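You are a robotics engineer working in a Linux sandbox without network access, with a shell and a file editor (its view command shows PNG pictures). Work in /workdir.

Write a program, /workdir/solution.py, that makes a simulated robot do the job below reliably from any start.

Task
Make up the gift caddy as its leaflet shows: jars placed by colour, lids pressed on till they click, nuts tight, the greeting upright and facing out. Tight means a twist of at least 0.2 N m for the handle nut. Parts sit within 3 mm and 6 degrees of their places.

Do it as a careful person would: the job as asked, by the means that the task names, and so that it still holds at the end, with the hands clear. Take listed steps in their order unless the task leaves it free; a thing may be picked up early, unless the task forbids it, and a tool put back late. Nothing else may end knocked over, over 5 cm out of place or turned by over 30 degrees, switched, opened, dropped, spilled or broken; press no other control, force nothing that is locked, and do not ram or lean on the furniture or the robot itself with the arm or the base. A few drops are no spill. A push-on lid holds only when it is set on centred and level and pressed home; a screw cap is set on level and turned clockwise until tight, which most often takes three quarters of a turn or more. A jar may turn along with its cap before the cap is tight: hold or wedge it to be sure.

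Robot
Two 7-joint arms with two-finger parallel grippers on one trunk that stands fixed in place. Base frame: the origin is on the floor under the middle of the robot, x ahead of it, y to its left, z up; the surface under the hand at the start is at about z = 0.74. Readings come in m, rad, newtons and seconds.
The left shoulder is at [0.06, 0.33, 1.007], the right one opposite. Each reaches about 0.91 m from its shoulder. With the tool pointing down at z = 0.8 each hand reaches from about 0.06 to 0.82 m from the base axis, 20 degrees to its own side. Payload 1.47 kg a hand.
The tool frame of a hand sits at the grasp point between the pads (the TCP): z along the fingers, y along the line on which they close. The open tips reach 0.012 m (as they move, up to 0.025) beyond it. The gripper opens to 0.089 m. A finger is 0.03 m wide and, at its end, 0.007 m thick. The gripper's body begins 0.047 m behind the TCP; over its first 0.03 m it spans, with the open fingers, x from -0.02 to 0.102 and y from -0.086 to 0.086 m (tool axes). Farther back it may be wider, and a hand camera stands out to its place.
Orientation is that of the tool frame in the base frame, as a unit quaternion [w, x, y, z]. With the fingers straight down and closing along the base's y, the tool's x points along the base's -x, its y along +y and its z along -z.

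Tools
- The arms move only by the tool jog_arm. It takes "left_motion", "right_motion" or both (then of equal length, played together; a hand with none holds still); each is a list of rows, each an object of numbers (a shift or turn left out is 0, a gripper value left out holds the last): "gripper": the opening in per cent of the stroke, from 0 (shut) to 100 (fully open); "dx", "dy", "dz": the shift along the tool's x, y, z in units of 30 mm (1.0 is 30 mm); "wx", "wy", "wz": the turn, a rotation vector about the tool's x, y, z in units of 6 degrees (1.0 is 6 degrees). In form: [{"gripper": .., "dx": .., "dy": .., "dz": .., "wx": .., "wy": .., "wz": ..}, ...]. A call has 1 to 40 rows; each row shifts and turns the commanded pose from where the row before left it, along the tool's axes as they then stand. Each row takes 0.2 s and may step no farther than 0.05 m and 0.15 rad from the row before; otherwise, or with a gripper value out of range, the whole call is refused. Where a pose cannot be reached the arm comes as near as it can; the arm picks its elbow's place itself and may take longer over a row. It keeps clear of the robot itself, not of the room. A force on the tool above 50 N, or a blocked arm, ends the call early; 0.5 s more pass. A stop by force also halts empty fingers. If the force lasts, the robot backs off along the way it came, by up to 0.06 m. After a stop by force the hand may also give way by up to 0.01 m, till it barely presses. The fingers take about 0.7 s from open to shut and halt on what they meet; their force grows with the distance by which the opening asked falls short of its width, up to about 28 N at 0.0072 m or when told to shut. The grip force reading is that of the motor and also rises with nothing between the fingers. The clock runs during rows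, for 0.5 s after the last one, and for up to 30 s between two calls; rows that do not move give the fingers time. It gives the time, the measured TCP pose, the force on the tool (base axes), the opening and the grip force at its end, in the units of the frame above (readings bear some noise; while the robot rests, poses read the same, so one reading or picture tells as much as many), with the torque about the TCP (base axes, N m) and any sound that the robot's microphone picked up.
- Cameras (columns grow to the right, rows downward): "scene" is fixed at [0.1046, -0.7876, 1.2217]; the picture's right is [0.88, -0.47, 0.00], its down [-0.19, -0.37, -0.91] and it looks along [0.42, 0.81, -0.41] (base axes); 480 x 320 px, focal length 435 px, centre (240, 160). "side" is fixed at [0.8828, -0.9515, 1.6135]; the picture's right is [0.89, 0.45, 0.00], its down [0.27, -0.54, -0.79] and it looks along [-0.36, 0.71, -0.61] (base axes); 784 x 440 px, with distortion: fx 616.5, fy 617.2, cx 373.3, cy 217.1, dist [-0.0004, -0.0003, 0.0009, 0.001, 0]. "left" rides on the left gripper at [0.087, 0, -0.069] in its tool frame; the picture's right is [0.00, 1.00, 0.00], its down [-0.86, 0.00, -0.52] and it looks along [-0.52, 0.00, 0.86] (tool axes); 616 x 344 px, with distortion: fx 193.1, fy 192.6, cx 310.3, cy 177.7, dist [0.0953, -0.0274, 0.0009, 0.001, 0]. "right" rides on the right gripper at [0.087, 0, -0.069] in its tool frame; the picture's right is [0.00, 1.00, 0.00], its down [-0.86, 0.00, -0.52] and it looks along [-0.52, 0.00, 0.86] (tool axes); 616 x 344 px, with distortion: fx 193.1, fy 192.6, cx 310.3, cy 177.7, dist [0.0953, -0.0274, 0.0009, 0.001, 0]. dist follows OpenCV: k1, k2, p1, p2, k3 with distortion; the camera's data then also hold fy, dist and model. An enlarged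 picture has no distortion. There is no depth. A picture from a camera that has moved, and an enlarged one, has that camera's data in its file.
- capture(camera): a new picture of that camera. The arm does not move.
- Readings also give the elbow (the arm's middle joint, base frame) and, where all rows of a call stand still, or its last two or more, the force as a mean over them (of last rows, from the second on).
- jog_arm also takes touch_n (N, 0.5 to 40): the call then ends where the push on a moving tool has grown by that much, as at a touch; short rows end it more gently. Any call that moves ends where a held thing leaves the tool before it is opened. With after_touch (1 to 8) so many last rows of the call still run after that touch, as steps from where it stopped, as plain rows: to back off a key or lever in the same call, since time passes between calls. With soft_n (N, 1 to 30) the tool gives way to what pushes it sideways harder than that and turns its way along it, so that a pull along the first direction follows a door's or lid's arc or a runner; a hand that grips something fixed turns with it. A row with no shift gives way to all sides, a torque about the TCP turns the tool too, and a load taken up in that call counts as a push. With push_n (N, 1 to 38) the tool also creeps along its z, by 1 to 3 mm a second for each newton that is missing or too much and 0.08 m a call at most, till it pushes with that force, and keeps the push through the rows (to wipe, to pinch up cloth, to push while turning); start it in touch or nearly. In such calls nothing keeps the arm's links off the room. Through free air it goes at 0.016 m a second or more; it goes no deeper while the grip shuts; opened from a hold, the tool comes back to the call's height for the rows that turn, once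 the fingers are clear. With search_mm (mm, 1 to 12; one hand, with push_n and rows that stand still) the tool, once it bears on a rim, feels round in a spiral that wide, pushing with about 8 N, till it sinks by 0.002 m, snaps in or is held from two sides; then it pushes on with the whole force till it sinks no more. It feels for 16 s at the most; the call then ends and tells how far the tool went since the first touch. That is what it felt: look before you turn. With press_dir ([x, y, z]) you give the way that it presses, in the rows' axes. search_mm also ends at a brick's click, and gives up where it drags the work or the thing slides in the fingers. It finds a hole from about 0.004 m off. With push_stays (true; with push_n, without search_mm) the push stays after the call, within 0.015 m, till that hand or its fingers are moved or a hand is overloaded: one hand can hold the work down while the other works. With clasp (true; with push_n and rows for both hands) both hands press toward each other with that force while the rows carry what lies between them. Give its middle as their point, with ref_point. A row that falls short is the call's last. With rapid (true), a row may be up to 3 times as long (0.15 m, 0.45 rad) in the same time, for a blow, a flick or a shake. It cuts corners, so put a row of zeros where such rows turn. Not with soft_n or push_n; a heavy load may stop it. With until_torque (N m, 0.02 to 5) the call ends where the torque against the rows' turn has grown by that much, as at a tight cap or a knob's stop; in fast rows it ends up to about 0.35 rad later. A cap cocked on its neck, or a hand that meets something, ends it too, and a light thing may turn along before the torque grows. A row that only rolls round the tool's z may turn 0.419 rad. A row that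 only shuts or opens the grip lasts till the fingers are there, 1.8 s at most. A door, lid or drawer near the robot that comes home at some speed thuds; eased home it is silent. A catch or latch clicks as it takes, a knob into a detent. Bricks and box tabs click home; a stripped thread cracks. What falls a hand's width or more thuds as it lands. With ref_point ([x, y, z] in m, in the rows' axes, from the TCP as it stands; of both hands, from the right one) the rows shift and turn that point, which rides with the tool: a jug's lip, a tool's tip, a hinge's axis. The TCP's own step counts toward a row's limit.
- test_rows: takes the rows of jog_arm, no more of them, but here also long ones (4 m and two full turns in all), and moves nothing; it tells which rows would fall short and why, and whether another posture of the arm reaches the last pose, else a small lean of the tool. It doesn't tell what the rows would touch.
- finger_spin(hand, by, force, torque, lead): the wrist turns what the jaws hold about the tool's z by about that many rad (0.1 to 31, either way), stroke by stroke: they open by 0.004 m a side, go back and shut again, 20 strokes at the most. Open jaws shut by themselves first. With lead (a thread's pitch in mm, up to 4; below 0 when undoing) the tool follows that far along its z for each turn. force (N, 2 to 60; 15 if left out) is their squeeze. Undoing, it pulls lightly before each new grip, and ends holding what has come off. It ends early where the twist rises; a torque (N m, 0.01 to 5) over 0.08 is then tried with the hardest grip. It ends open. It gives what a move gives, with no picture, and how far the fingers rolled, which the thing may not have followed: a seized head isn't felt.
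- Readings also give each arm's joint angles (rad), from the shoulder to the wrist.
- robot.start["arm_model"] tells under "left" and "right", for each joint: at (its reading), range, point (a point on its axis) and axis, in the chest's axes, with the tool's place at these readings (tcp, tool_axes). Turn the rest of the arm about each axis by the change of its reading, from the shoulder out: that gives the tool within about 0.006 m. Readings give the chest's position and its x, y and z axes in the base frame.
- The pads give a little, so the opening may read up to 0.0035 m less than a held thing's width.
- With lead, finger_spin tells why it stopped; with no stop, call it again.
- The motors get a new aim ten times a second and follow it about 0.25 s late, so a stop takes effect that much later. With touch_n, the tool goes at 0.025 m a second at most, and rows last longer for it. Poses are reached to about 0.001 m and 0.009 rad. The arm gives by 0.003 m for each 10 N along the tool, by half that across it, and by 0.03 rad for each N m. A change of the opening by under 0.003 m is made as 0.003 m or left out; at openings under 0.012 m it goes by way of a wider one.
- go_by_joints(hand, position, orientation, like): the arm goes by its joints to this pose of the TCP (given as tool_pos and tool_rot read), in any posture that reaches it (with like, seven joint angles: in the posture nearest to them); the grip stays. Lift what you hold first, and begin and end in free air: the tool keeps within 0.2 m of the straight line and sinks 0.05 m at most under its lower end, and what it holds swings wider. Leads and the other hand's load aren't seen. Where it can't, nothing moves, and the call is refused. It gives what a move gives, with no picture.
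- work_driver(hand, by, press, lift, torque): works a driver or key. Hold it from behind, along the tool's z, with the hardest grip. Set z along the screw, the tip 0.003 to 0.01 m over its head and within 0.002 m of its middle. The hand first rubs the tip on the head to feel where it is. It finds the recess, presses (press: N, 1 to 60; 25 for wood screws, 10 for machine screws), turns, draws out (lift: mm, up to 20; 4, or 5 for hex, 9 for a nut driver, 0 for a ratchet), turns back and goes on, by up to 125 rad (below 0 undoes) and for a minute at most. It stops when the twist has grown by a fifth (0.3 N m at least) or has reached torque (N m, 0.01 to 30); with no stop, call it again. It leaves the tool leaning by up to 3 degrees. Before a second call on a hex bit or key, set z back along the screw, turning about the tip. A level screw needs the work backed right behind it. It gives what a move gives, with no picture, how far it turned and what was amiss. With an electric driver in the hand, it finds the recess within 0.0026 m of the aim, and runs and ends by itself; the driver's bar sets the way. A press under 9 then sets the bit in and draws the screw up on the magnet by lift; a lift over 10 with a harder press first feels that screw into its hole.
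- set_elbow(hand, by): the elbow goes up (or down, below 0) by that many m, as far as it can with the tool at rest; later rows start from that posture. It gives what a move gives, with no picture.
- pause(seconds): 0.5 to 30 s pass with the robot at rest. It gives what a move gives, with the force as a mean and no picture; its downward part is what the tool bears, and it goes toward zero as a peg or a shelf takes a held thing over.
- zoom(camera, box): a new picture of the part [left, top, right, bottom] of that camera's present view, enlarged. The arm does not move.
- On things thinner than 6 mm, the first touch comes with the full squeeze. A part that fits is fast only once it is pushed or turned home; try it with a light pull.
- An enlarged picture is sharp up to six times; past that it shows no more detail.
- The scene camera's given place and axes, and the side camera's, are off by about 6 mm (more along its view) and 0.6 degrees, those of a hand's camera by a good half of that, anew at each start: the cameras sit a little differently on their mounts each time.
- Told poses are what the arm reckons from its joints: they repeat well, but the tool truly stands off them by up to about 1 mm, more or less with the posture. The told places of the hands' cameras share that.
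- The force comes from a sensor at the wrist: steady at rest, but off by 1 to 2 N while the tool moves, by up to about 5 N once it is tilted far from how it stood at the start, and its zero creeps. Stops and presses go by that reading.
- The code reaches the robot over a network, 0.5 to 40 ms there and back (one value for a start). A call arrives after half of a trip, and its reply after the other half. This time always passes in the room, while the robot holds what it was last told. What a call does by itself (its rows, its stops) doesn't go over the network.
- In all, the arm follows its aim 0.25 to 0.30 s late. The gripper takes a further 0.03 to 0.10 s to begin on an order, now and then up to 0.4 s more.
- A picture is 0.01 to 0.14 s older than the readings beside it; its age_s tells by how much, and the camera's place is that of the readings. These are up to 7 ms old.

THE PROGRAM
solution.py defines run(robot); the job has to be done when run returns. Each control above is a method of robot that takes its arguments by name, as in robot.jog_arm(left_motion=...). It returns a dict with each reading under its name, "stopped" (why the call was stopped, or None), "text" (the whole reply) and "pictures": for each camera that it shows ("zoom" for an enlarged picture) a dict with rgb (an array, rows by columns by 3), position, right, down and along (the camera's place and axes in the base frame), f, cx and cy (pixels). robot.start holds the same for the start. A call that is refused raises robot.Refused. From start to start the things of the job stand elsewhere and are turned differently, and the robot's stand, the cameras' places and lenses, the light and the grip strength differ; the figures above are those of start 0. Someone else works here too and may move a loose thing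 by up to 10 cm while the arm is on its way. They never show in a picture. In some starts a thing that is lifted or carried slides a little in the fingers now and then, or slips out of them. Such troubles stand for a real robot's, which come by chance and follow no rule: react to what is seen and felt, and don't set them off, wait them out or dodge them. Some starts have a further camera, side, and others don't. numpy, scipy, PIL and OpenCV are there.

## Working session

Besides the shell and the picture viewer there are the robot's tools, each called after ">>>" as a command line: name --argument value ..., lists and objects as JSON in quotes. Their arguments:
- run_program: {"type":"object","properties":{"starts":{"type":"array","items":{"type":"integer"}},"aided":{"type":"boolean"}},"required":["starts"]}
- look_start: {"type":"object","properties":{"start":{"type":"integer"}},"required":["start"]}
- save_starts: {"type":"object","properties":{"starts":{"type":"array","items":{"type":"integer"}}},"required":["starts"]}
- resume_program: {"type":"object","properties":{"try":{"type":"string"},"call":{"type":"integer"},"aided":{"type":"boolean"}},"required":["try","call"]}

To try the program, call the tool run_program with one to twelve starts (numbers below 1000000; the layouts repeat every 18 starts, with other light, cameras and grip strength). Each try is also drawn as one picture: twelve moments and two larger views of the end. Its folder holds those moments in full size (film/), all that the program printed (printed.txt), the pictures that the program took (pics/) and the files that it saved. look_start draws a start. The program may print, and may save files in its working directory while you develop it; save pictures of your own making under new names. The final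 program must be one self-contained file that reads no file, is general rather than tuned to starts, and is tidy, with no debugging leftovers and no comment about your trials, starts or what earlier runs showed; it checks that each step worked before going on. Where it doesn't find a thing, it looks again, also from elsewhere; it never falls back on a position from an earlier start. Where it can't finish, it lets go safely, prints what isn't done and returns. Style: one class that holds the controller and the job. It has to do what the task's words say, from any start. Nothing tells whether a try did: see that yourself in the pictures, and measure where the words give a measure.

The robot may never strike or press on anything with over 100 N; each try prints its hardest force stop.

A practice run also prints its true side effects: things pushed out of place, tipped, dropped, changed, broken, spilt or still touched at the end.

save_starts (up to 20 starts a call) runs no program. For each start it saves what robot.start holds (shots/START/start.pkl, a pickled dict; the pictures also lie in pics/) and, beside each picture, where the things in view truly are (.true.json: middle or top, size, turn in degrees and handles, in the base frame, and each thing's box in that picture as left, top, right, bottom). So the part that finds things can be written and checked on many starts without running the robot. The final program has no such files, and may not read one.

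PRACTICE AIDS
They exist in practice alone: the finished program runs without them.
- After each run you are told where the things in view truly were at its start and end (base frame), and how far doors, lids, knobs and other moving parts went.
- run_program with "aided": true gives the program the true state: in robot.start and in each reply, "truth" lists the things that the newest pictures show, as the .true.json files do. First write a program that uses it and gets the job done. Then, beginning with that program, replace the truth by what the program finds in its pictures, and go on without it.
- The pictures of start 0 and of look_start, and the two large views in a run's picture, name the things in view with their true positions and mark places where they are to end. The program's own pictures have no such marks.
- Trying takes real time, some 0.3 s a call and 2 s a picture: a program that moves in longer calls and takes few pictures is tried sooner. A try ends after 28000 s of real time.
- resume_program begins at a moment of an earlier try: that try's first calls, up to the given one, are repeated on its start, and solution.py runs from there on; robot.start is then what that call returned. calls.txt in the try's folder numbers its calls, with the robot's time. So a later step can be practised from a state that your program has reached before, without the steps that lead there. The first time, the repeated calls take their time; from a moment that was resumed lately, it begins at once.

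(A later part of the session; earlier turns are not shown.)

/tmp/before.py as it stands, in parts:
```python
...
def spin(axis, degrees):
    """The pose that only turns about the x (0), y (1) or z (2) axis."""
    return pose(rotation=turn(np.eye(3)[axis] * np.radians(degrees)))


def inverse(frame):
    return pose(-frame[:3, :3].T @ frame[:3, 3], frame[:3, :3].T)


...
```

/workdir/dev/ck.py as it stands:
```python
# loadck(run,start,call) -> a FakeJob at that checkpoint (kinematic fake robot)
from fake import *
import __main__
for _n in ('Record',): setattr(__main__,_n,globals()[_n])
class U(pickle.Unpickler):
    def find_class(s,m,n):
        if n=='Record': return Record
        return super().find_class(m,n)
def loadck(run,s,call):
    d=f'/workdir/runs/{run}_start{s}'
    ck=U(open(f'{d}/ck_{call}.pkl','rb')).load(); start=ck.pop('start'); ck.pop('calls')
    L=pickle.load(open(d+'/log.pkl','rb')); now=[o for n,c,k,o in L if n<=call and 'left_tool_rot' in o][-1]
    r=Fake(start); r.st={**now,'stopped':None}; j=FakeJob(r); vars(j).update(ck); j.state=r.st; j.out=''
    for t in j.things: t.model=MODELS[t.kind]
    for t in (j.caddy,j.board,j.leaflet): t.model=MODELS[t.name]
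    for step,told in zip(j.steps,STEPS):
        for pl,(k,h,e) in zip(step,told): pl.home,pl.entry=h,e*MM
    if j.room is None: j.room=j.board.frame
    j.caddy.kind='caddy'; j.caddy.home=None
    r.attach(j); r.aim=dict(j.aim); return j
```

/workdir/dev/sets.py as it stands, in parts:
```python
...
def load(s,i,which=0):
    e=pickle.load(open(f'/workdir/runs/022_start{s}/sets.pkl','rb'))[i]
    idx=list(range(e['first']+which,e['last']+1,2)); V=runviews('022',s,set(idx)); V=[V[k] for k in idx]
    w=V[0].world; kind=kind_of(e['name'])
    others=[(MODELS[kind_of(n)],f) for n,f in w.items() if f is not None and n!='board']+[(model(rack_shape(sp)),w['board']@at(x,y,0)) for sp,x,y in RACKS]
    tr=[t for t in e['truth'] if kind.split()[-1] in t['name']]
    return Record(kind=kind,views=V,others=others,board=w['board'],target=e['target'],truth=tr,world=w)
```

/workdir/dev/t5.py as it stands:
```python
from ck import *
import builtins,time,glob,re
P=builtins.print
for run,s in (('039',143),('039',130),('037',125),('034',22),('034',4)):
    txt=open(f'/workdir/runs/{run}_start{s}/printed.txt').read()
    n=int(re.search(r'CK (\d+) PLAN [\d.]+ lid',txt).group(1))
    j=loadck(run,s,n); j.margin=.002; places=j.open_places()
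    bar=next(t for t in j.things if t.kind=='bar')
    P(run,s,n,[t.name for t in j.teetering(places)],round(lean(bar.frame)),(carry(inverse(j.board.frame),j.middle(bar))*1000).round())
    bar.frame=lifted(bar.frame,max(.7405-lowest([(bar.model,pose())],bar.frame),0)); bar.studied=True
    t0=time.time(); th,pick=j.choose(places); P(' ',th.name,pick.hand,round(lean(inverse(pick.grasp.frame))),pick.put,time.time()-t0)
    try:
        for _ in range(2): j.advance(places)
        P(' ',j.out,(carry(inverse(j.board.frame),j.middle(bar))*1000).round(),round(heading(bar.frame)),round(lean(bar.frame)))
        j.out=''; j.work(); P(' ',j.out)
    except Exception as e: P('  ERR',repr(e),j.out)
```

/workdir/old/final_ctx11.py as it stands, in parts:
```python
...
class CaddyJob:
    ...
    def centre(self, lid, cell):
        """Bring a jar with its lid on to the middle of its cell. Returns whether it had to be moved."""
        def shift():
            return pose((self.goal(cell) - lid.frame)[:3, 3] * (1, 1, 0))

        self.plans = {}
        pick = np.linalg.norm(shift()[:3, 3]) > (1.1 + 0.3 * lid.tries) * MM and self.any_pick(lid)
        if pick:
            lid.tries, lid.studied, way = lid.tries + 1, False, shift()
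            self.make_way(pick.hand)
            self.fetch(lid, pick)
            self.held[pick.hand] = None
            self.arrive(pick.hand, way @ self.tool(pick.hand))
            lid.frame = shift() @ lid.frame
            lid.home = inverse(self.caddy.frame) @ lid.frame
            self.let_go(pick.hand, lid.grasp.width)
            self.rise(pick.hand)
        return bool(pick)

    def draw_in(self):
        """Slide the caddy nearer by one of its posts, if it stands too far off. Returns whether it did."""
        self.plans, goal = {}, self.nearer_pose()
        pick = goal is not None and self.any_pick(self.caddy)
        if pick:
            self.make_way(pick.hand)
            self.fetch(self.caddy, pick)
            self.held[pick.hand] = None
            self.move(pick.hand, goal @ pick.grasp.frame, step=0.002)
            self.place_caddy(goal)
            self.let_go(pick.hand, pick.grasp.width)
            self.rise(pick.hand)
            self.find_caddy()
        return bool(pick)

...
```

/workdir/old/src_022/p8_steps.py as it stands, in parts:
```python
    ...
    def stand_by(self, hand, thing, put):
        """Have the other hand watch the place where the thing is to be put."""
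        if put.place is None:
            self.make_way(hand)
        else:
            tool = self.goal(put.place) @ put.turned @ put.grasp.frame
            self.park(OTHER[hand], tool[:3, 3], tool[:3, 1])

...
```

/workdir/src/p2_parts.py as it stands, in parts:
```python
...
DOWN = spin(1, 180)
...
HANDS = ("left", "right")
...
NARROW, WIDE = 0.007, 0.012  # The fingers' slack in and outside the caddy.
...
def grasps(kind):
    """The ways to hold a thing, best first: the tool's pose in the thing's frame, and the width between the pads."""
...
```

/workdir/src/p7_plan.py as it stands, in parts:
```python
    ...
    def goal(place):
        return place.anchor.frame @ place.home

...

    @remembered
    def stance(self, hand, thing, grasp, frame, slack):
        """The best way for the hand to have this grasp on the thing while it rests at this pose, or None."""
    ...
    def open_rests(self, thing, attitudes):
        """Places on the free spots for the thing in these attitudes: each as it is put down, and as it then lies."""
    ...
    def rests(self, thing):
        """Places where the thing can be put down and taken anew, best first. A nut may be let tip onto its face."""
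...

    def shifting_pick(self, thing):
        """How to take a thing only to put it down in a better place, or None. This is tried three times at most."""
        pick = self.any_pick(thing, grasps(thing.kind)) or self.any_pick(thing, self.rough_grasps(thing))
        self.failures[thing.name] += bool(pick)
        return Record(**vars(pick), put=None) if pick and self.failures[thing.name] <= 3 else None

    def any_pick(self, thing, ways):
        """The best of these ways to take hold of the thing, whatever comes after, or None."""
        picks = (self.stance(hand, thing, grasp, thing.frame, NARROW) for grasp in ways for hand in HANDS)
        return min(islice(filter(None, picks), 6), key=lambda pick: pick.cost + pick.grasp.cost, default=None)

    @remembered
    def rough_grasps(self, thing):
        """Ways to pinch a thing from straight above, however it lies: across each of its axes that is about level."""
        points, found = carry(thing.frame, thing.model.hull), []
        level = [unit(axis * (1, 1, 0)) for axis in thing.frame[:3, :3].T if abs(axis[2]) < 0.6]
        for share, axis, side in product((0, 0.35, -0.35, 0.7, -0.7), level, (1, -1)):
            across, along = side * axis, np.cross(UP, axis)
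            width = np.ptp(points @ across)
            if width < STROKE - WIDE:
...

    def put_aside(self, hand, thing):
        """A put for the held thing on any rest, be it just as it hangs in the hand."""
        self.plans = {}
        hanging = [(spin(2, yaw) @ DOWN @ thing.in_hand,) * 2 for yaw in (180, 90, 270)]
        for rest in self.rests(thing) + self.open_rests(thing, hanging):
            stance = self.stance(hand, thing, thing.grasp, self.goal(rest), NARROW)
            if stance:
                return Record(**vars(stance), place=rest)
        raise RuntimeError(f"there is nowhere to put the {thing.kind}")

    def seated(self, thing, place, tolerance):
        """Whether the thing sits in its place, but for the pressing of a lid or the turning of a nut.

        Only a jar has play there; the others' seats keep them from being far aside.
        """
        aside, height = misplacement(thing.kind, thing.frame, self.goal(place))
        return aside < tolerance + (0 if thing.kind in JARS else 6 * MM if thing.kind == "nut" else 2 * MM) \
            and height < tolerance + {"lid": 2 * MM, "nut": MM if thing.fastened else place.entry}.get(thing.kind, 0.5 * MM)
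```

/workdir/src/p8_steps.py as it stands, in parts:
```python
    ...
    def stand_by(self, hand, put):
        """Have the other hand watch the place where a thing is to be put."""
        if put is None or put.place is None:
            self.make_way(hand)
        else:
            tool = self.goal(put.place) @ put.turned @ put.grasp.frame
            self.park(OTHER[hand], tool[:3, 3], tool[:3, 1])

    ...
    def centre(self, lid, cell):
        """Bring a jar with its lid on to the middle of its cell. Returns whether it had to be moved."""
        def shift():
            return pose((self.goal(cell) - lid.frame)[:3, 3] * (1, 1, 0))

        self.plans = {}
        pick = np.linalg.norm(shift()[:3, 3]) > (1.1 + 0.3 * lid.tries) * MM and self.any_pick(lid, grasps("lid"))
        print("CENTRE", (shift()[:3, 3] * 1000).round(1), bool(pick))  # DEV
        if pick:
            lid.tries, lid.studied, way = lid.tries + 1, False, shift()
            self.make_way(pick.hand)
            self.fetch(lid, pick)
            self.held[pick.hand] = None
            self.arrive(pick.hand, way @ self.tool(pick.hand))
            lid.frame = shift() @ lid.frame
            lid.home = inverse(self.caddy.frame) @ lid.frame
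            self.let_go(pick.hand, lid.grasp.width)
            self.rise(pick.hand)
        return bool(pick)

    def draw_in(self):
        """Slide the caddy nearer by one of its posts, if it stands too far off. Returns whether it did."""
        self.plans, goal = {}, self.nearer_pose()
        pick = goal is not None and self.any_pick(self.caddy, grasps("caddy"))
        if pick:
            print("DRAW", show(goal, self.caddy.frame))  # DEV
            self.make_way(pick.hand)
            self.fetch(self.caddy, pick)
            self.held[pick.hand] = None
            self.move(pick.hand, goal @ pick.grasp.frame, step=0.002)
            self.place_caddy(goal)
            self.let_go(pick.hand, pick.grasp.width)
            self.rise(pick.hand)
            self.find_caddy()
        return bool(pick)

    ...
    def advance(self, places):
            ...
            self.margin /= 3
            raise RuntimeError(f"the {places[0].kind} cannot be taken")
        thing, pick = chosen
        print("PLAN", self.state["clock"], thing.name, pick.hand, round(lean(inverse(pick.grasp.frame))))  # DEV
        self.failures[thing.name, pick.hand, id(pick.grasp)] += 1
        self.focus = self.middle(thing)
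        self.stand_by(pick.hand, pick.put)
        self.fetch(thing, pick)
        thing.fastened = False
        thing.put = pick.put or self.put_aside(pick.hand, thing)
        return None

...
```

```bash
cd /workdir; cp -r src old/src_039b; python3 - <<'E'
import re
p='src/p7_plan.py'; s=open(p).read()
a=s.index('    def shifting_pick(self, thing):'); b=s.index('    @remembered\n    def rough_grasps')
s=s[:a]+'''    def shifting_pick(self, thing):
        """How to take a thing only to put it down in a better place, or None. This is tried three times at most."""
        if self.failures[thing.name] < 3:
            for pick in self.picks(thing, grasps(thing.kind)) + self.picks(thing, self.rough_grasps(thing)):
                if put := self.any_rest(pick.hand, thing, pick.grasp):
                    self.failures[thing.name] += 1
                    return Record(**vars(pick), put=put)
        return None

    def picks(self, thing, ways):
        """The first few of these ways to take hold of the thing that are open, whatever comes after, best first."""
        found = (self.stance(hand, thing, grasp, thing.frame, NARROW) for grasp in ways for hand in HANDS)
        return sorted(islice(filter(None, found), 6), key=lambda pick: pick.cost + pick.grasp.cost)

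    def any_pick(self, thing):
        """The best way to take hold of the thing where it is, or None."""
        return next(iter(self.picks(thing, grasps(thing.kind))), None)

'''+s[b:]
a=s.index('    def put_aside(self, hand, thing):'); b=s.index('    def seated(self')
s=s[:a]+'''    def any_rest(self, hand, thing, grasp):
        """A put for the thing in this grasp on any rest, be it just as it hangs in the hand, or None."""
        hanging = [(spin(2, yaw) @ DOWN @ inverse(grasp.frame),) * 2 for yaw in (180, 90, 270)]
        for rest in self.rests(thing) + self.open_rests(thing, hanging):
            if stance := self.stance(hand, thing, grasp, self.goal(rest), NARROW):
                return Record(**vars(stance), place=rest)
        return None

    def put_aside(self, hand, thing):
        """A put that only frees the hand of its load."""
        self.plans = {}
        put = self.any_rest(hand, thing, thing.grasp)
        if put is None:
            raise RuntimeError(f"there is nowhere to put the {thing.kind}")
        return put

'''+s[b:]
open(p,'w').write(s)
p='src/p8_steps.py'; s=open(p).read()
s=s.replace('self.any_pick(lid, grasps("lid"))','self.any_pick(lid)').replace('self.any_pick(self.caddy, grasps("caddy"))','self.any_pick(self.caddy)')
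s=s.replace('if put is None or put.place is None:','if put.place is None:')
s=s.replace('''        thing.fastened = False
        thing.put = pick.put or self.put_aside(pick.hand, thing)
''','''        thing.fastened, thing.put = False, pick.put
''')
open(p,'w').write(s)
E
grep -n "any_pick\|stand_by(" src/*.py; grep -n "Record(" src/p5_control.py | head; head -30 dev/off.py; dev/build.sh tail.py; cd dev; (time python3 fake.py 17) 2>&1 | tail -5 & (time python3 fake.py 4) 2>&1 | tail -5; wait
```

```text
src/p7_plan.py:219:    def any_pick(self, thing):
src/p8_steps.py:52:    def stand_by(self, hand, put):
src/p8_steps.py:112:        self.stand_by(hand, put)
src/p8_steps.py:187:        pick = np.linalg.norm(shift()[:3, 3]) > (1.1 + 0.3 * lid.tries) * MM and self.any_pick(lid)
src/p8_steps.py:204:        pick = goal is not None and self.any_pick(self.caddy)
src/p8_steps.py:321:        self.stand_by(pick.hand, pick.put)
29:        self.board = Record(name="board", model=MODELS["board"], frame=None)
30:        self.caddy = Record(name="caddy", kind="caddy", model=MODELS["caddy"], frame=None, home=None)
31:        self.leaflet = Record(name="leaflet", model=MODELS["leaflet"], frame=None)
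34:        self.things = [Record(name=f"{kind} {i}", kind=kind, model=MODELS[kind], frame=None, last_seen=None, home=None,
38:        self.steps = [[Record(name=f"place {i}", kind=kind, anchor=self.caddy, home=home, entry=entry * MM, thing=None)
import glob,pickle,sys,json,time
sys.path.insert(0,'/workdir/dev')
import truth as _t
for _f in sorted(glob.glob('/workdir/src/p[1-4]*.py')): exec(compile(open(_f).read(),_f,'exec'))
import os; _t2='/tmp/job%d.py'%os.getpid(); open(_t2,'w').write(''.join(open(_f).read() for _f in sorted(glob.glob('/workdir/src/p[5-9]*.py'))))
exec(compile(open(_t2).read(),_t2,'exec'))
def show(a,b): return str(np.r_[(a[:3, 3] - b[:3, 3]) * 1e3, np.degrees(turn_vector(a @ inverse(b)))].round(1).tolist()).replace(',', '')
def rundir(s): return [d for d in sorted(glob.glob(f'/workdir/runs/*_start{s}')) if d.split('/')[-1][:3] in('009','010','011')][-1]
def views(s,tags=None,hand=None,mounts=None):
    out=[]; D=pickle.load(open(rundir(s)+'/views.pkl','rb')); G={d['hand']:white_balance(d['rgb']) for d in D if d['tag']=='wide'}
    for d in D:
        if (tags and d['tag'] not in tags) or (hand and d['hand']!=hand): continue
        v=make_view(d,d['hand'],d['tool'],mounts[d['hand']] if mounts else MOUNT,d['opening'],G[d['hand']]); v.tag=d['tag']; v.hand=d['hand']; out.append(v)
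    return out
truth=_t.load
def draw(v,items,k=1,img=None):
    im=cv2.resize((v.rgb if img is None else img)[...,::-1].copy(),None,fx=k,fy=k,interpolation=cv2.INTER_CUBIC)
    for it in items:
        m,fr=it[:2]; col=it[2] if len(it)>2 else (255,255,0)
        p,_=visible_edges(m,fr,v,[])
        for q in (project(v,carry(inverse(v.camera)@fr,p))+.5)*k-.5: im[min(int(round(q[1])),im.shape[0]-1),min(int(round(q[0])),im.shape[1]-1)]=col
    return im
def sheet(ims,cols,name='a'):
    h=max(i.shape[0] for i in ims); w=max(i.shape[1] for i in ims); out=[]
    for i in ims:
        c=np.zeros((h,w,3),np.uint8); c[:i.shape[0],:i.shape[1]]=i if i.ndim==3 else i[...,None]; out.append(c)
    while len(out)%cols: out.append(out[0]*0)
    cv2.imwrite(f'/workdir/dev/{name}.png',np.vstack([np.hstack(out[i:i+cols]) for i in range(0,len(out),cols)]))
def label(im,t): cv2.putText(im,str(t),(4,14),0,.5,(255,255,0),1); return im

4  | der r r r13 | jar l l l l l l10 | lid l29>rest l l l l l l | bar S4 l | nut r r | que S4+1 r S4+1 clock 765 cpu 17

real	0m18.794s
user	0m18.489s
sys	0m0.201s
17  | der r r25 r25>rest r13 | jar l l l l10 l l10 | lid l28>rest l l l l l l | bar S4 l | nut l <left gap [-1.4] (['caddy'], array([539., 108., 887.]), 0) @move>jog>call> DRAW[-26.2   9.8   0.   -0.    0.   20. ] r r26>rest S4 l | que S4+1 l S4+1 clock 815 cpu 19

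real	0m20.698s
user	0m20.062s
sys	0m0.239s
```

```bash
cd /workdir/dev; (python3 t5.py 2>&1 | cut -c1-220; python3 fake.py 0 1 2 3 5 6 2>&1 | cut -c1-260) > /tmp/a.txt & python3 fake.py 7 8 9 10 11 12 13 14 15 16 2>&1 | cut -c1-260 > /tmp/b.txt; wait; cat /tmp/a.txt /tmp/b.txt
```

```text
039 143 535 ['bar 15'] 25 [-175. -110.    2.]
  bar 15 left 180 namespace(hand='left', grasp=namespace(frame=array([[-0.        , -1.        ,  0.        , -0.        ],
       [-1.        ,  0.        ,  0.        ,  0.04      ],
       [-0.        ,  0.        , -1.        ,  0.02741257],
       [ 0.        ,  0.        ,  0.        ,  1.        ]]), width=np.float64(0.024), cost=0.3125), turned=array([[-1., -0.,  0.,  0.],
       [ 0., -1.,  0.,  0.],
       [ 0.,  0.,  1.,  0.],
       [ 0.,  0.,  0.,  1.]]), slack=0.007, cost=np.float64(0.05539107592386036), place=namespace(anchor=namespace(name='board', model=namespace(shape=[namespace(round=False, centre=array([ 0.   ,  0.   , -0.006]), half=
       [-0.1625, -0.378 , -0.012 ],
       [-0.1575, -0.378 , -0.012 ],
       ...,
       [-0.0769, -0.1725,  0.004 ],
       [-0.0689, -0.1845,  0.004 ],
       [-0.0689, -0.1725,  0.004 ]], shape=(1044, 3)), array([[1., 0., 0.],
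       [1., 0., 0.],
       [1., 0., 0.],
       ...,
       [0., 0., 1.],
       [0., 0., 1.],
       [0., 0., 1.]], shape=(1044, 3))), hull=array([[-0.1675, -0.378 , -0.012 ],
       [-0.1625, -0.378 , -0.012 ],
       [-0.1575, -0.378 , -0.012 ],
       ...,
       [ 0.17  , -0.378 , -0.003 ],
       [ 0.17  ,  0.378 , -0.009 ],
       [ 0.17  ,  0.378 , -0.003 ]], shape=(884, 3)), middle=array([ 0.   ,  0.   , -0.006]), half=array([0.17 , 0.378, 0.006]), corners=array([[-0.17 , -0.378, -0.012],
       [-0.17 , -0.378,  0.   ],
       [-0.17 ,  0.378, -0.012],
       [-0.17 ,  0.378,  0.   ],
       [ 0.17 , -0.378, -0.012],
       [ 0.17 , -0.378,  0.   ],
       [ 0.17 ,  0.378, -0.012],
       [ 0.17 ,  0.378,  0.   ]]), painted=[('warm', array([[-0.17      , -0.3591    , -0.006     , -1.        , -0.        , -0.        ],
       [-0.17      , -0.3213    , -0.006     , -1.        , -0.        , -0.        ],
       [-0.17      , -0.2835    , -0.006     , -1.        , -0.        , -0.        ],
       ...,
       [ 0.15111111,  0.2835    ,  0.        ,  0.        ,  0.        ,  1.        ],
       [ 0.15111111,  0.3213    ,  0.        ,  0.        ,  0.        ,  1.        ],
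       [ 0.15111111,  0.3591    ,  0.        ,  0.        ,  0.        ,  1.        ]], shape=(418, 6), dtype=float32))], beside=[('tan', array([[-0.18      , -0.3591    , -0.012     , -0.9284767 ,  0.        ,  0.371390
       [-0.18      , -0.3591    , -0.        ,  0.9284767 ,  0.        ,  0.37139067],
       [-0.18      , -0.3213    , -0.012     , -0.9284767 ,  0.        ,  0.37139067],
       [-0.18      , -0.3213    , -0.        ,  0.9284767 ,  0.        ,  0.37139067],
       [-0.18      , -0.2835    , -0.012     , -0.9284767 ,  0.        ,  0.37139067],
       [-0.18      , -0.2835    , -0.        ,  0.9284767 ,  0.        ,  0.37139067],
       [-0.18      , -0.2457    , -0.012     , -0.9284767 ,  0.        ,  0.37139067],
       [-0.18      , -0.2457    , -0.        ,  0.9284767 ,  0.        ,  0.37139067],
       [-0.18      , -0.2079    , -0.012     , -0.9284767 ,  0.        ,  0.37139067],
       [-0.18      , -0.2079    , -0.        ,  0.9284767 ,  0.        ,  0.37139067],
       [-0.18      , -0.1701    , -0.012     , -0.9284767 ,  0.        ,  0.37139067],
       [-0.18      , -0.1701    , -0.        ,  0.9284767 ,  0.        ,  0.37139067],
       [-0.18      , -0.1323    , -0.012     , -0.9284767 ,  0.        ,  0.37139067],
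       [-0.18      , -0.1323    , -0.        ,  0.9284767 ,  0.        ,  0.37139067],
       [-0.18      , -0.0945    , -0.012     , -0.9284767 ,  0.        ,  0.37139067],
       [-0.18      , -0.0945    , -0.        ,  0.9284767 ,  0.        ,  0.37139067],
       [-0.18      , -0.0567    , -0.012     , -0.9284767 ,  0.        ,  0.37139067],
       [-0.18      , -0.0567    , -0.        ,  0.9284767 ,  0.        ,  0.37139067],
       [-0.18      , -0.0189    , -0.012     , -0.9284767 ,  0.        ,  0.37139067],
       [-0.18      , -0.0189    , -0.        ,  0.9284767 ,  0.        ,  0.37139067],
       [-0.18      ,  0.0189    , -0.012     , -0.9284767 ,  0.        ,  0.37139067],
       [-0.18      ,  0.0189    , -0.        ,  0.9284767 ,  0.        ,  0.37139067],
       [-0.18      ,  0.0567    , -0.012     , -0.9284767 ,  0.        ,  0.37139067],
       [-0.18      ,  0.0567    , -0.        ,  0.9284767 ,  0.        ,  0.37139067],
       [-0.18      ,  0.0945    , -0.012     , -0.9284767 ,  0.        ,  0.37139067],
       [-0.18      ,  0.0945    , -0.        ,  0.9284767 ,  0.        ,  0.37139067],
       [-0.18      ,  0.1323    , -0.012     , -0.9284767 ,  0.        ,  0.37139067],
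       [-0.18      ,  0.1323    , -0.        ,  0.9284767 ,  0.        ,  0.37139067],
       [-0.18      ,  0.1701    , -0.012     , -0.9284767 ,  0.        ,  0.37139067],
       [-0.18      ,  0.1701    , -0.        ,  0.9284767 ,  0.        ,  0.37139067],
       [-0.18      ,  0.2079    , -0.012     , -0.9284767 ,  0.        ,  0.37139067],
       [-0.18      ,  0.2079    , -0.        ,  0.9284767 ,  0.        ,  0.37139067],
       [-0.18      ,  0.2457    , -0.012     , -0.9284767 ,  0.        ,  0.37139067],
       [-0.18      ,  0.2457    , -0.        ,  0.9284767 ,  0.        ,  0.37139067],
       [-0.18      ,  0.2835    , -0.012     , -0.9284767 ,  0.        ,  0.37139067],
       [-0.18      ,  0.2835    , -0.        ,  0.9284767 ,  0.        ,  0.37139067],
       [-0.18      ,  0.3213    , -0.012     , -0.9284767 ,  0.        ,  0.37139067],
       [-0.18      ,  0.3213    , -0.        ,  0.9284767 ,  0.        ,  0.37139067],
       [-0.18      ,  0.3591    , -0.012     , -0.9284767 ,  0.        ,  0.37139067],
       [-0.18      ,  0.3591    , -0.        ,  0.9284767 ,  0.        ,  0.37139067],
       [ 0.18      , -0.3591    , -0.012     ,  0.9284767 ,  0.        ,  0.37139067],
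       [ 0.18      , -0.3591    , -0.        , -0.9284767 ,  0.        ,  0.37139067],
       [ 0.18      , -0.3213    , -0.012     ,  0.9284767 ,  0.        ,  0.37139067],
       [ 0.18      , -0.3213    , -0.        , -0.9284767 ,  0.        ,  0.37139067],
       [ 0.18      , -0.2835    , -0.012     ,  0.9284767 ,  0.        ,  0.37139067],
       [ 0.18      , -0.2835    , -0.        , -0.9284767 ,  0.        ,  0.37139067],
       [ 0.18      , -0.2457    , -0.012     ,  0.9284767 ,  0.        ,  0.37139067],
       [ 0.18      , -0.2457    , -0.        , -0.9284767 ,  0.        ,  0.37139067],
       [ 0.18      , -0.2079    , -0.012     ,  0.9284767 ,  0.        ,  0.37139067],
       [ 0.18      , -0.2079    , -0.        , -0.9284767 ,  0.        ,  0.37139067],
       [ 0.18      , -0.1701    , -0.012     ,  0.9284767 ,  0.        ,  0.37139067],
       [ 0.18      , -0.1701    , -0.        , -0.9284767 ,  0.        ,  0.37139067],
       [ 0.18      , -0.1323    , -0.012     ,  0.9284767 ,  0.        ,  0.37139067],
       [ 0.18      , -0.1323    , -0.        , -0.9284767 ,  0.        ,  0.37139067],
       [ 0.18      , -0.0945    , -0.012     ,  0.9284767 ,  0.        ,  0.37139067],
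       [ 0.18      , -0.0945    , -0.        , -0.9284767 ,  0.        ,  0.37139067],
       [ 0.18      , -0.0567    , -0.012     ,  0.9284767 ,  0.        ,  0.37139067],
       [ 0.18      , -0.0567    , -0.        , -0.9284767 ,  0.        ,  0.37139067],
       [ 0.18      , -0.0189    , -0.012     ,  0.9284767 ,  0.        ,  0.37139067],
       [ 0.18      , -0.0189    , -0.        , -0.9284767 ,  0.        ,  0.37139067],
       [ 0.18      ,  0.0189    , -0.012     ,  0.9284767 ,  0.        ,  0.37139067],
       [ 0.18      ,  0.0189    , -0.        , -0.9284767 ,  0.        ,  0.37139067],
       [ 0.18      ,  0.0567    , -0.012     ,  0.9284767 ,  0.        ,  0.37139067],
       [ 0.18      ,  0.0567    , -0.        , -0.9284767 ,  0.        ,  0.37139067],
       [ 0.18      ,  0.0945    , -0.012     ,  0.9284767 ,  0.        ,  0.37139067],
       [ 0.18      ,  0.0945    , -0.        , -0.9284767 ,  0.        ,  0.37139067],
       [ 0.18      ,  0.1323    , -0.012     ,  0.9284767 ,  0.        ,  0.37139067],
       [ 0.18      ,  0.1323    , -0.        , -0.9284767 ,  0.        ,  0.37139067],
       [ 0.18      ,  0.1701    , -0.012     ,  0.9284767 ,  0.        ,  0.37139067],
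       [ 0.18      ,  0.1701    , -0.        , -0.9284767 ,  0.        ,  0.37139067],
       [ 0.18      ,  0.2079    , -0.012     ,  0.9284767 ,  0.        ,  0.37139067],
       [ 0.18      ,  0.2079    , -0.        , -0.9284767 ,  0.        ,  0.37139067],
       [ 0.18      ,  0.2457    , -0.012     ,  0.9284767 ,  0.        ,  0.37139067],
       [ 0.18      ,  0.2457    , -0.        , -0.9284767 ,  0.        ,  0.37139067],
       [ 0.18      ,  0.2835    , -0.012     ,  0.9284767 ,  0.        ,  0.37139067],
       [ 0.18      ,  0.2835    , -0.        , -0.9284767 ,  0.        ,  0.37139067],
       [ 0.18      ,  0.3213    , -0.012     ,  0.9284767 ,  0.        ,  0.37139067],
       [ 0.18      ,  0.3213    , -0.        , -0.9284767 ,  0.        ,  0.37139067],
       [ 0.18      ,  0.3591    , -0.012     ,  0.9284767 ,  0.        ,  0.37139067],
       [ 0.18      ,  0.3591    , -0.        , -0.9284767 ,  0.        ,  0.37139067],
       [-0.15111111, -0.38799998, -0.012     ,  0.        , -0.9284767 ,  0.37139067],
       [-0.15111111, -0.38799998, -0.        ,  0.        ,  0.9284767 ,  0.37139067],
       [-0.11333334, -0.38799998, -0.012     ,  0.        , -0.9284767 ,  0.37139067],
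       [-0.11333334, -0.38799998, -0.        ,  0.        ,  0.9284767 ,  0.37139067],
       [-0.07555556, -0.38799998, -0.012     ,  0.        , -0.9284767 ,  0.37139067],
       [-0.07555556, -0.38799998, -0.        ,  0.        ,  0.9284767 ,  0.37139067],
       [-0.03777778, -0.38799998, -0.012     ,  0.        , -0.9284767 ,  0.37139067],
       [-0.03777778, -0.38799998, -0.        ,  0.        ,  0.9284767 ,  0.37139067],
       [ 0.        , -0.38799998, -0.012     ,  0.        , -0.9284767 ,  0.37139067],
       [ 0.        , -0.38799998, -0.        ,  0.        ,  0.9284767 ,  0.37139067],
       [ 0.03777778, -0.38799998, -0.012     ,  0.        , -0.9284767 ,  0.37139067],
       [ 0.03777778, -0.38799998, -0.        ,  0.        ,  0.9284767 ,  0.37139067],
       [ 0.07555556, -0.38799998, -0.012     ,  0.        , -0.9284767 ,  0.37139067],
       [ 0.07555556, -0.38799998, -0.        ,  0.        ,  0.9284767 ,  0.37139067],
       [ 0.11333334, -0.38799998, -0.012     ,  0.        , -0.9284767 ,  0.37139067],
       [ 0.11333334, -0.38799998, -0.        ,  0.        ,  0.9284767 ,  0.37139067],
       [ 0.15111111, -0.38799998, -0.012     ,  0.        , -0.9284767 ,  0.37139067],
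       [ 0.15111111, -0.38799998, -0.        ,  0.        ,  0.9284767 ,  0.37139067],
       [-0.15111111,  0.38799998, -0.012     ,  0.        ,  0.9284767 ,  0.37139067],
       [-0.15111111,  0.38799998, -0.        ,  0.        , -0.9284767 ,  0.37139067],
       [-0.11333334,  0.38799998, -0.012     ,  0.        ,  0.9284767 ,  0.37139067],
       [-0.11333334,  0.38799998, -0.        ,  0.        , -0.9284767 ,  0.37139067],
       [-0.07555556,  0.38799998, -0.012     ,  0.        ,  0.9284767 ,  0.37139067],
       [-0.07555556,  0.38799998, -0.        ,  0.        , -0.9284767 ,  0.37139067],
       [-0.03777778,  0.38799998, -0.012     ,  0.        ,  0.9284767 ,  0.37139067],
       [-0.03777778,  0.38799998, -0.        ,  0.        , -0.9284767 ,  0.37139067],
       [ 0.        ,  0.38799998, -0.012     ,  0.        ,  0.9284767 ,  0.37139067],
       [ 0.        ,  0.38799998, -0.        ,  0.        , -0.9284767 ,  0.37139067],
       [ 0.03777778,  0.38799998, -0.012     ,  0.        ,  0.9284767 ,  0.37139067],
       [ 0.03777778,  0.38799998, -0.        ,  0.        , -0.9284767 ,  0.37139067],
       [ 0.07555556,  0.38799998, -0.012     ,  0.        ,  0.9284767 ,  0.37139067],
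       [ 0.07555556,  0.38799998, -0.        ,  0.        , -0.9284767 ,  0.37139067],
       [ 0.11333334,  0.38799998, -0.012     ,  0.        ,  0.9284767 ,  0.37139067],
       [ 0.11333334,  0.38799998, -0.        ,  0.        , -0.9284767 ,  0.37139067],
       [ 0.15111111,  0.38799998, -0.012     ,  0.        ,  0.9284767 ,  0.37139067],
       [ 0.15111111,  0.38799998, -0.        ,  0.        , -0.9284767 ,  0.37139067]], dtype=float32))]), frame=array([[ 0.99999639, -0.00268762,  0.00001406,  0.64419404],
       [ 0.00268762,  0.99999639, -0.00002155,  0.11951745],
       [-0.000014  ,  0.00002159,  1.        ,  0.75200009],
       [ 0.        ,  0.        ,  0.        ,  1.        ]])), home=array([[ 1.   ,  0.   ,  0.   , -0.12 ],
       [ 0.   ,  1.   ,  0.   ,  0.57 ],
       [ 0.   ,  0.   ,  1.   , -0.012],
       [ 0.   ,  0.   ,  0.   ,  1.   ]]), lies=array([[ 1.   ,  0.   ,  0.   , -0.12 ],
       [ 0.   ,  1.   ,  0.   ,  0.57 ],
       [ 0.   ,  0.   ,  1.   , -0.012],
       [ 0.   ,  0.   ,  0.   ,  1.   ]]), entry=0.01)) 0.2896881103515625
   l25>rest [-120.  570.   -6.] 0 0
  ERR AttributeError("'FakeJob' object has no attribute 'first'")  l l l l l l S4 l S4 l <left gap [-1.4] (['caddy'], array([538., 104., 887.]), 0) @draw_in>move>jog>call>
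039 130 304 ['bar 15'] 31 [-183.  -47.   -4.]
  bar 15 left 180 namespace(hand='left', grasp=namespace(frame=array([[-0.        , -1.        ,  0.        , -0.        ],
       [-1.        ,  0.        ,  0.        , -0.04      ],
       [-0.        ,  0.        , -1.        ,  0.02741257],
       [ 0.        ,  0.        ,  0.        ,  1.        ]]), width=np.float64(0.024), cost=0.3125), turned=array([[-1., -0.,  0.,  0.],
       [ 0., -1.,  0.,  0.],
       [ 0.,  0.,  1.,  0.],
       [ 0.,  0.,  0.,  1.]]), slack=0.007, cost=np.float64(0.04750481982661503), place=namespace(anchor=namespace(name='board', model=namespace(shape=[namespace(round=False, centre=array([ 0.   ,  0.   , -0.006]), half=
       [-0.1625, -0.378 , -0.012 ],
       [-0.1575, -0.378 , -0.012 ],
       ...,
       [-0.0769, -0.1725,  0.004 ],
       [-0.0689, -0.1845,  0.004 ],
       [-0.0689, -0.1725,  0.004 ]], shape=(1044, 3)), array([[1., 0., 0.],
       [1., 0., 0.],
       [1., 0., 0.],
       ...,
       [0., 0., 1.],
       [0., 0., 1.],
       [0., 0., 1.]], shape=(1044, 3))), hull=array([[-0.1675, -0.378 , -0.012 ],
       [-0.1625, -0.378 , -0.012 ],
       [-0.1575, -0.378 , -0.012 ],
       ...,
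       [ 0.17  , -0.378 , -0.003 ],
       [ 0.17  ,  0.378 , -0.009 ],
       [ 0.17  ,  0.378 , -0.003 ]], shape=(884, 3)), middle=array([ 0.   ,  0.   , -0.006]), half=array([0.17 , 0.378, 0.006]), corners=array([[-0.17 , -0.378, -0.012],
       [-0.17 , -0.378,  0.   ],
       [-0.17 ,  0.378, -0.012],
       [-0.17 ,  0.378,  0.   ],
       [ 0.17 , -0.378, -0.012],
       [ 0.17 , -0.378,  0.   ],
       [ 0.17 ,  0.378, -0.012],
       [ 0.17 ,  0.378,  0.   ]]), painted=[('warm', array([[-0.17      , -0.3591    , -0.006     , -1.        , -0.        , -0.        ],
< truncated lines 199-664 >
...        ,  0.03091257],
       [ 0.        ,  0.        ,  0.        ,  1.        ]]), width=np.float64(0.024), cost=0.75), turned=array([[-1., -0.,  0.,  0.],
       [ 0., -1.,  0.,  0.],
       [ 0.,  0.,  1.,  0.],
       [ 0.,  0.,  0.,  1.]]), slack=0.007, cost=np.float64(0.04727352312451702), place=namespace(anchor=namespace(name='board', model=namespace(shape=[namespace(round=False, centre=array([ 0.   ,  0.   , -0.006]), half=
       [-0.1625, -0.378 , -0.012 ],
       [-0.1575, -0.378 , -0.012 ],
       ...,
       [-0.0769, -0.1725,  0.004 ],
       [-0.0689, -0.1845,  0.004 ],
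       [-0.0689, -0.1725,  0.004 ]], shape=(1044, 3)), array([[1., 0., 0.],
       [1., 0., 0.],
       [1., 0., 0.],
       ...,
       [0., 0., 1.],
       [0., 0., 1.],
       [0., 0., 1.]], shape=(1044, 3))), hull=array([[-0.1675, -0.378 , -0.012 ],
       [-0.1625, -0.378 , -0.012 ],
       [-0.1575, -0.378 , -0.012 ],
       ...,
       [ 0.17  , -0.378 , -0.003 ],
       [ 0.17  ,  0.378 , -0.009 ],
       [ 0.17  ,  0.378 , -0.003 ]], shape=(884, 3)), middle=array([ 0.   ,  0.   , -0.006]), half=array([0.17 , 0.378, 0.006]), corners=array([[-0.17 , -0.378, -0.012],
       [-0.17 , -0.378,  0.   ],
       [-0.17 ,  0.378, -0.012],
       [-0.17 ,  0.378,  0.   ],
       [ 0.17 , -0.378, -0.012],
       [ 0.17 , -0.378,  0.   ],
       [ 0.17 ,  0.378, -0.012],
       [ 0.17 ,  0.378,  0.   ]]), painted=[('warm', array([[-0.17      , -0.3591    , -0.006     , -1.        , -0.        , -0.        ],
       [-0.17      , -0.3213    , -0.006     , -1.        , -0.        , -0.        ],
       [-0.17      , -0.2835    , -0.006     , -1.        , -0.        , -0.        ],
       ...,
       [ 0.15111111,  0.2835    ,  0.        ,  0.        ,  0.        ,  1.        ],
       [ 0.15111111,  0.3213    ,  0.        ,  0.        ,  0.        ,  1.        ],
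       [ 0.15111111,  0.3591    ,  0.        ,  0.        ,  0.        ,  1.        ]], shape=(418, 6), dtype=float32))], beside=[('tan', array([[-0.18      , -0.3591    , -0.012     , -0.9284767 ,  0.        ,  0.371390
       [-0.18      , -0.3591    , -0.        ,  0.9284767 ,  0.        ,  0.37139067],
       [-0.18      , -0.3213    , -0.012     , -0.9284767 ,  0.        ,  0.37139067],
       [-0.18      , -0.3213    , -0.        ,  0.9284767 ,  0.        ,  0.37139067],
       [-0.18      , -0.2835    , -0.012     , -0.9284767 ,  0.        ,  0.37139067],
       [-0.18      , -0.2835    , -0.        ,  0.9284767 ,  0.        ,  0.37139067],
       [-0.18      , -0.2457    , -0.012     , -0.9284767 ,  0.        ,  0.37139067],
       [-0.18      , -0.2457    , -0.        ,  0.9284767 ,  0.        ,  0.37139067],
       [-0.18      , -0.2079    , -0.012     , -0.9284767 ,  0.        ,  0.37139067],
       [-0.18      , -0.2079    , -0.        ,  0.9284767 ,  0.        ,  0.37139067],
       [-0.18      , -0.1701    , -0.012     , -0.9284767 ,  0.        ,  0.37139067],
       [-0.18      , -0.1701    , -0.        ,  0.9284767 ,  0.        ,  0.37139067],
       [-0.18      , -0.1323    , -0.012     , -0.9284767 ,  0.        ,  0.37139067],
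       [-0.18      , -0.1323    , -0.        ,  0.9284767 ,  0.        ,  0.37139067],
       [-0.18      , -0.0945    , -0.012     , -0.9284767 ,  0.        ,  0.37139067],
       [-0.18      , -0.0945    , -0.        ,  0.9284767 ,  0.        ,  0.37139067],
       [-0.18      , -0.0567    , -0.012     , -0.9284767 ,  0.        ,  0.37139067],
       [-0.18      , -0.0567    , -0.        ,  0.9284767 ,  0.        ,  0.37139067],
       [-0.18      , -0.0189    , -0.012     , -0.9284767 ,  0.        ,  0.37139067],
       [-0.18      , -0.0189    , -0.        ,  0.9284767 ,  0.        ,  0.37139067],
       [-0.18      ,  0.0189    , -0.012     , -0.9284767 ,  0.        ,  0.37139067],
       [-0.18      ,  0.0189    , -0.        ,  0.9284767 ,  0.        ,  0.37139067],
       [-0.18      ,  0.0567    , -0.012     , -0.9284767 ,  0.        ,  0.37139067],
       [-0.18      ,  0.0567    , -0.        ,  0.9284767 ,  0.        ,  0.37139067],
       [-0.18      ,  0.0945    , -0.012     , -0.9284767 ,  0.        ,  0.37139067],
       [-0.18      ,  0.0945    , -0.        ,  0.9284767 ,  0.        ,  0.37139067],
       [-0.18      ,  0.1323    , -0.012     , -0.9284767 ,  0.        ,  0.37139067],
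       [-0.18      ,  0.1323    , -0.        ,  0.9284767 ,  0.        ,  0.37139067],
       [-0.18      ,  0.1701    , -0.012     , -0.9284767 ,  0.        ,  0.37139067],
       [-0.18      ,  0.1701    , -0.        ,  0.9284767 ,  0.        ,  0.37139067],
       [-0.18      ,  0.2079    , -0.012     , -0.9284767 ,  0.        ,  0.37139067],
       [-0.18      ,  0.2079    , -0.        ,  0.9284767 ,  0.        ,  0.37139067],
       [-0.18      ,  0.2457    , -0.012     , -0.9284767 ,  0.        ,  0.37139067],
       [-0.18      ,  0.2457    , -0.        ,  0.9284767 ,  0.        ,  0.37139067],
       [-0.18      ,  0.2835    , -0.012     , -0.9284767 ,  0.        ,  0.37139067],
       [-0.18      ,  0.2835    , -0.        ,  0.9284767 ,  0.        ,  0.37139067],
       [-0.18      ,  0.3213    , -0.012     , -0.9284767 ,  0.        ,  0.37139067],
       [-0.18      ,  0.3213    , -0.        ,  0.9284767 ,  0.        ,  0.37139067],
       [-0.18      ,  0.3591    , -0.012     , -0.9284767 ,  0.        ,  0.37139067],
       [-0.18      ,  0.3591    , -0.        ,  0.9284767 ,  0.        ,  0.37139067],
       [ 0.18      , -0.3591    , -0.012     ,  0.9284767 ,  0.        ,  0.37139067],
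       [ 0.18      , -0.3591    , -0.        , -0.9284767 ,  0.        ,  0.37139067],
       [ 0.18      , -0.3213    , -0.012     ,  0.9284767 ,  0.        ,  0.37139067],
       [ 0.18      , -0.3213    , -0.        , -0.9284767 ,  0.        ,  0.37139067],
       [ 0.18      , -0.2835    , -0.012     ,  0.9284767 ,  0.        ,  0.37139067],
       [ 0.18      , -0.2835    , -0.        , -0.9284767 ,  0.        ,  0.37139067],
       [ 0.18      , -0.2457    , -0.012     ,  0.9284767 ,  0.        ,  0.37139067],
       [ 0.18      , -0.2457    , -0.        , -0.9284767 ,  0.        ,  0.37139067],
       [ 0.18      , -0.2079    , -0.012     ,  0.9284767 ,  0.        ,  0.37139067],
       [ 0.18      , -0.2079    , -0.        , -0.9284767 ,  0.        ,  0.37139067],
       [ 0.18      , -0.1701    , -0.012     ,  0.9284767 ,  0.        ,  0.37139067],
       [ 0.18      , -0.1701    , -0.        , -0.9284767 ,  0.        ,  0.37139067],
       [ 0.18      , -0.1323    , -0.012     ,  0.9284767 ,  0.        ,  0.37139067],
       [ 0.18      , -0.1323    , -0.        , -0.9284767 ,  0.        ,  0.37139067],
       [ 0.18      , -0.0945    , -0.012     ,  0.9284767 ,  0.        ,  0.37139067],
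       [ 0.18      , -0.0945    , -0.        , -0.9284767 ,  0.        ,  0.37139067],
       [ 0.18      , -0.0567    , -0.012     ,  0.9284767 ,  0.        ,  0.37139067],
       [ 0.18      , -0.0567    , -0.        , -0.9284767 ,  0.        ,  0.37139067],
       [ 0.18      , -0.0189    , -0.012     ,  0.9284767 ,  0.        ,  0.37139067],
       [ 0.18      , -0.0189    , -0.        , -0.9284767 ,  0.        ,  0.37139067],
       [ 0.18      ,  0.0189    , -0.012     ,  0.9284767 ,  0.        ,  0.37139067],
       [ 0.18      ,  0.0189    , -0.        , -0.9284767 ,  0.        ,  0.37139067],
       [ 0.18      ,  0.0567    , -0.012     ,  0.9284767 ,  0.        ,  0.37139067],
       [ 0.18      ,  0.0567    , -0.        , -0.9284767 ,  0.        ,  0.37139067],
       [ 0.18      ,  0.0945    , -0.012     ,  0.9284767 ,  0.        ,  0.37139067],
       [ 0.18      ,  0.0945    , -0.        , -0.9284767 ,  0.        ,  0.37139067],
       [ 0.18      ,  0.1323    , -0.012     ,  0.9284767 ,  0.        ,  0.37139067],
       [ 0.18      ,  0.1323    , -0.        , -0.9284767 ,  0.        ,  0.37139067],
       [ 0.18      ,  0.1701    , -0.012     ,  0.9284767 ,  0.        ,  0.37139067],
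       [ 0.18      ,  0.1701    , -0.        , -0.9284767 ,  0.        ,  0.37139067],
       [ 0.18      ,  0.2079    , -0.012     ,  0.9284767 ,  0.        ,  0.37139067],
       [ 0.18      ,  0.2079    , -0.        , -0.9284767 ,  0.        ,  0.37139067],
       [ 0.18      ,  0.2457    , -0.012     ,  0.9284767 ,  0.        ,  0.37139067],
       [ 0.18      ,  0.2457    , -0.        , -0.9284767 ,  0.        ,  0.37139067],
       [ 0.18      ,  0.2835    , -0.012     ,  0.9284767 ,  0.        ,  0.37139067],
       [ 0.18      ,  0.2835    , -0.        , -0.9284767 ,  0.        ,  0.37139067],
       [ 0.18      ,  0.3213    , -0.012     ,  0.9284767 ,  0.        ,  0.37139067],
       [ 0.18      ,  0.3213    , -0.        , -0.9284767 ,  0.        ,  0.37139067],
       [ 0.18      ,  0.3591    , -0.012     ,  0.9284767 ,  0.        ,  0.37139067],
       [ 0.18      ,  0.3591    , -0.        , -0.9284767 ,  0.        ,  0.37139067],
       [-0.15111111, -0.38799998, -0.012     ,  0.        , -0.9284767 ,  0.37139067],
       [-0.15111111, -0.38799998, -0.        ,  0.        ,  0.9284767 ,  0.37139067],
       [-0.11333334, -0.38799998, -0.012     ,  0.        , -0.9284767 ,  0.37139067],
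       [-0.11333334, -0.38799998, -0.        ,  0.        ,  0.9284767 ,  0.37139067],
       [-0.07555556, -0.38799998, -0.012     ,  0.        , -0.9284767 ,  0.37139067],
       [-0.07555556, -0.38799998, -0.        ,  0.        ,  0.9284767 ,  0.37139067],
       [-0.03777778, -0.38799998, -0.012     ,  0.        , -0.9284767 ,  0.37139067],
       [-0.03777778, -0.38799998, -0.        ,  0.        ,  0.9284767 ,  0.37139067],
       [ 0.        , -0.38799998, -0.012     ,  0.        , -0.9284767 ,  0.37139067],
       [ 0.        , -0.38799998, -0.        ,  0.        ,  0.9284767 ,  0.37139067],
       [ 0.03777778, -0.38799998, -0.012     ,  0.        , -0.9284767 ,  0.37139067],
       [ 0.03777778, -0.38799998, -0.        ,  0.        ,  0.9284767 ,  0.37139067],
       [ 0.07555556, -0.38799998, -0.012     ,  0.        , -0.9284767 ,  0.37139067],
       [ 0.07555556, -0.38799998, -0.        ,  0.        ,  0.9284767 ,  0.37139067],
       [ 0.11333334, -0.38799998, -0.012     ,  0.        , -0.9284767 ,  0.37139067],
       [ 0.11333334, -0.38799998, -0.        ,  0.        ,  0.9284767 ,  0.37139067],
       [ 0.15111111, -0.38799998, -0.012     ,  0.        , -0.9284767 ,  0.37139067],
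       [ 0.15111111, -0.38799998, -0.        ,  0.        ,  0.9284767 ,  0.37139067],
       [-0.15111111,  0.38799998, -0.012     ,  0.        ,  0.9284767 ,  0.37139067],
       [-0.15111111,  0.38799998, -0.        ,  0.        , -0.9284767 ,  0.37139067],
       [-0.11333334,  0.38799998, -0.012     ,  0.        ,  0.9284767 ,  0.37139067],
       [-0.11333334,  0.38799998, -0.        ,  0.        , -0.9284767 ,  0.37139067],
       [-0.07555556,  0.38799998, -0.012     ,  0.        ,  0.9284767 ,  0.37139067],
       [-0.07555556,  0.38799998, -0.        ,  0.        , -0.9284767 ,  0.37139067],
       [-0.03777778,  0.38799998, -0.012     ,  0.        ,  0.9284767 ,  0.37139067],
       [-0.03777778,  0.38799998, -0.        ,  0.        , -0.9284767 ,  0.37139067],
       [ 0.        ,  0.38799998, -0.012     ,  0.        ,  0.9284767 ,  0.37139067],
       [ 0.        ,  0.38799998, -0.        ,  0.        , -0.9284767 ,  0.37139067],
       [ 0.03777778,  0.38799998, -0.012     ,  0.        ,  0.9284767 ,  0.37139067],
       [ 0.03777778,  0.38799998, -0.        ,  0.        , -0.9284767 ,  0.37139067],
       [ 0.07555556,  0.38799998, -0.012     ,  0.        ,  0.9284767 ,  0.37139067],
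       [ 0.07555556,  0.38799998, -0.        ,  0.        , -0.9284767 ,  0.37139067],
       [ 0.11333334,  0.38799998, -0.012     ,  0.        ,  0.9284767 ,  0.37139067],
       [ 0.11333334,  0.38799998, -0.        ,  0.        , -0.9284767 ,  0.37139067],
       [ 0.15111111,  0.38799998, -0.012     ,  0.        ,  0.9284767 ,  0.37139067],
       [ 0.15111111,  0.38799998, -0.        ,  0.        , -0.9284767 ,  0.37139067]], dtype=float32))]), frame=array([[ 0.99998661, -0.00517475, -0.00001422,  0.49539869],
       [ 0.00517475,  0.99998661, -0.00000707,  0.02180996],
       [ 0.00001425,  0.000007  ,  1.        ,  0.75199847],
       [ 0.        ,  0.        ,  0.        ,  1.        ]])), home=array([[ 1.   ,  0.   ,  0.   , -0.03 ],
       [ 0.   ,  1.   ,  0.   ,  0.57 ],
       [ 0.   ,  0.   ,  1.   , -0.012],
       [ 0.   ,  0.   ,  0.   ,  1.   ]]), lies=array([[ 1.   ,  0.   ,  0.   , -0.03 ],
       [ 0.   ,  1.   ,  0.   ,  0.57 ],
       [ 0.   ,  0.   ,  1.   , -0.012],
       [ 0.   ,  0.   ,  0.   ,  1.   ]]), entry=0.01)) 0.15395665168762207
   l31>rest [-30. 570.  -6.] 0 0
   l l l l l l S4 l S4 r r S4+1 r <right gap [ 2.  -0.9] ('rack', array([ 416., -150.,  820.]), 0) @deliver>insert>travel>move>jog> S4+1
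0  | der r r r13 | jar l l l l l l15>H r54 | lid l l l l l l | bar r | nut r r10>rest S4 l | que S4+1 r S4+1 clock 809 cpu 42
1  | der r36 r25 r25>H l7 | jar l l10 l l10 l l10 | lid l l l l l l22 | bar l | nut r>rest S4 l r>rest S4 l | que S4+1 r12 S4+1 clock 844 cpu 25
2  | der r r r13 | jar l l l l l l45>rest S4 l10 | lid l l l l l l | bar r | nut r r>rest S4 l | que S4+1 r S4+1 clock 802 cpu 37
3  | der r r r13 | jar l l l l l l10 | lid l l l l l l5>rest S4 l | bar r | nut r r>rest S4 l | que S4+1 r S4+1 clock 795 cpu 22
5  | der r r r13 | jar l l l l l l | lid l l l l l10 l20>rest S4 l | bar l | nut r10>rest S4 l r10>rest S4 l | que S4+1 r S4+1 clock 852 cpu 26
6  | der r r r13 | jar l l l l l l>H r49 | lid l l l l l l | bar r | nut r r>rest S4 l | que S4+1 r S4+1 clock 813 cpu 39
7  | der r r r13 | jar l l l l l l46>rest S4 l10 | lid l l l l l l | bar l | nut r r | que S4+1 r S4+1 clock 747 cpu 39
8  | der r r r13 | jar l l l l l l10 | lid l l l l l17 l20 | bar r | nut r r | que S4+1 r S4+1 clock 692 cpu 15
9  | der r r r13 | jar l l l l l15>H r55 l15>H r54 | lid l l l l l l20 | bar r | nut r r35 | que S4+1 r S4+1 clock 803 cpu 57
10  | der r r r13 | jar l l l l l l10 | lid l l l l l18 l | bar l | nut r r | que S4+1 r S4+1 clock 686 cpu 14
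11  | der r r r13 | jar l l l l l l>H r51 | lid l l l l l l | bar r | nut r r33 | que S4+1 r S4+1 clock 740 cpu 39
12  | der r r r13 | jar l l l l l l35>rest S4 l10 | lid l l l l l l | bar r | nut r r>rest S4 l | que S4+1 r S4+1 clock 834 cpu 47
13  | der r r r13 | jar l l l l l l10>rest S4 l45>rest S4 l10 | lid l l l l l l14 | bar r | nut r r>rest S4 l | que S4+1 r S4+1 clock 872 cpu 82
14  | der r r r13 | jar l l l l l l10 | lid l l l l l l | bar r | nut r r>rest S4 l | que S4+1 r S4+1 clock 768 cpu 16
15  | der r r r13 | jar l l l l l l59>rest S4 l | lid l l l l l10 l20>rest S4 l | bar r | nut r20>rest S4 r r10>rest S4 r | que S4+1 r S4+1 clock 909 cpu 48
16  | der r r r13 | jar l l l l l l18>H r54 | lid l l l l l l | bar r | nut r r | que S4+1 r S4+1 clock 743 cpu 41
```

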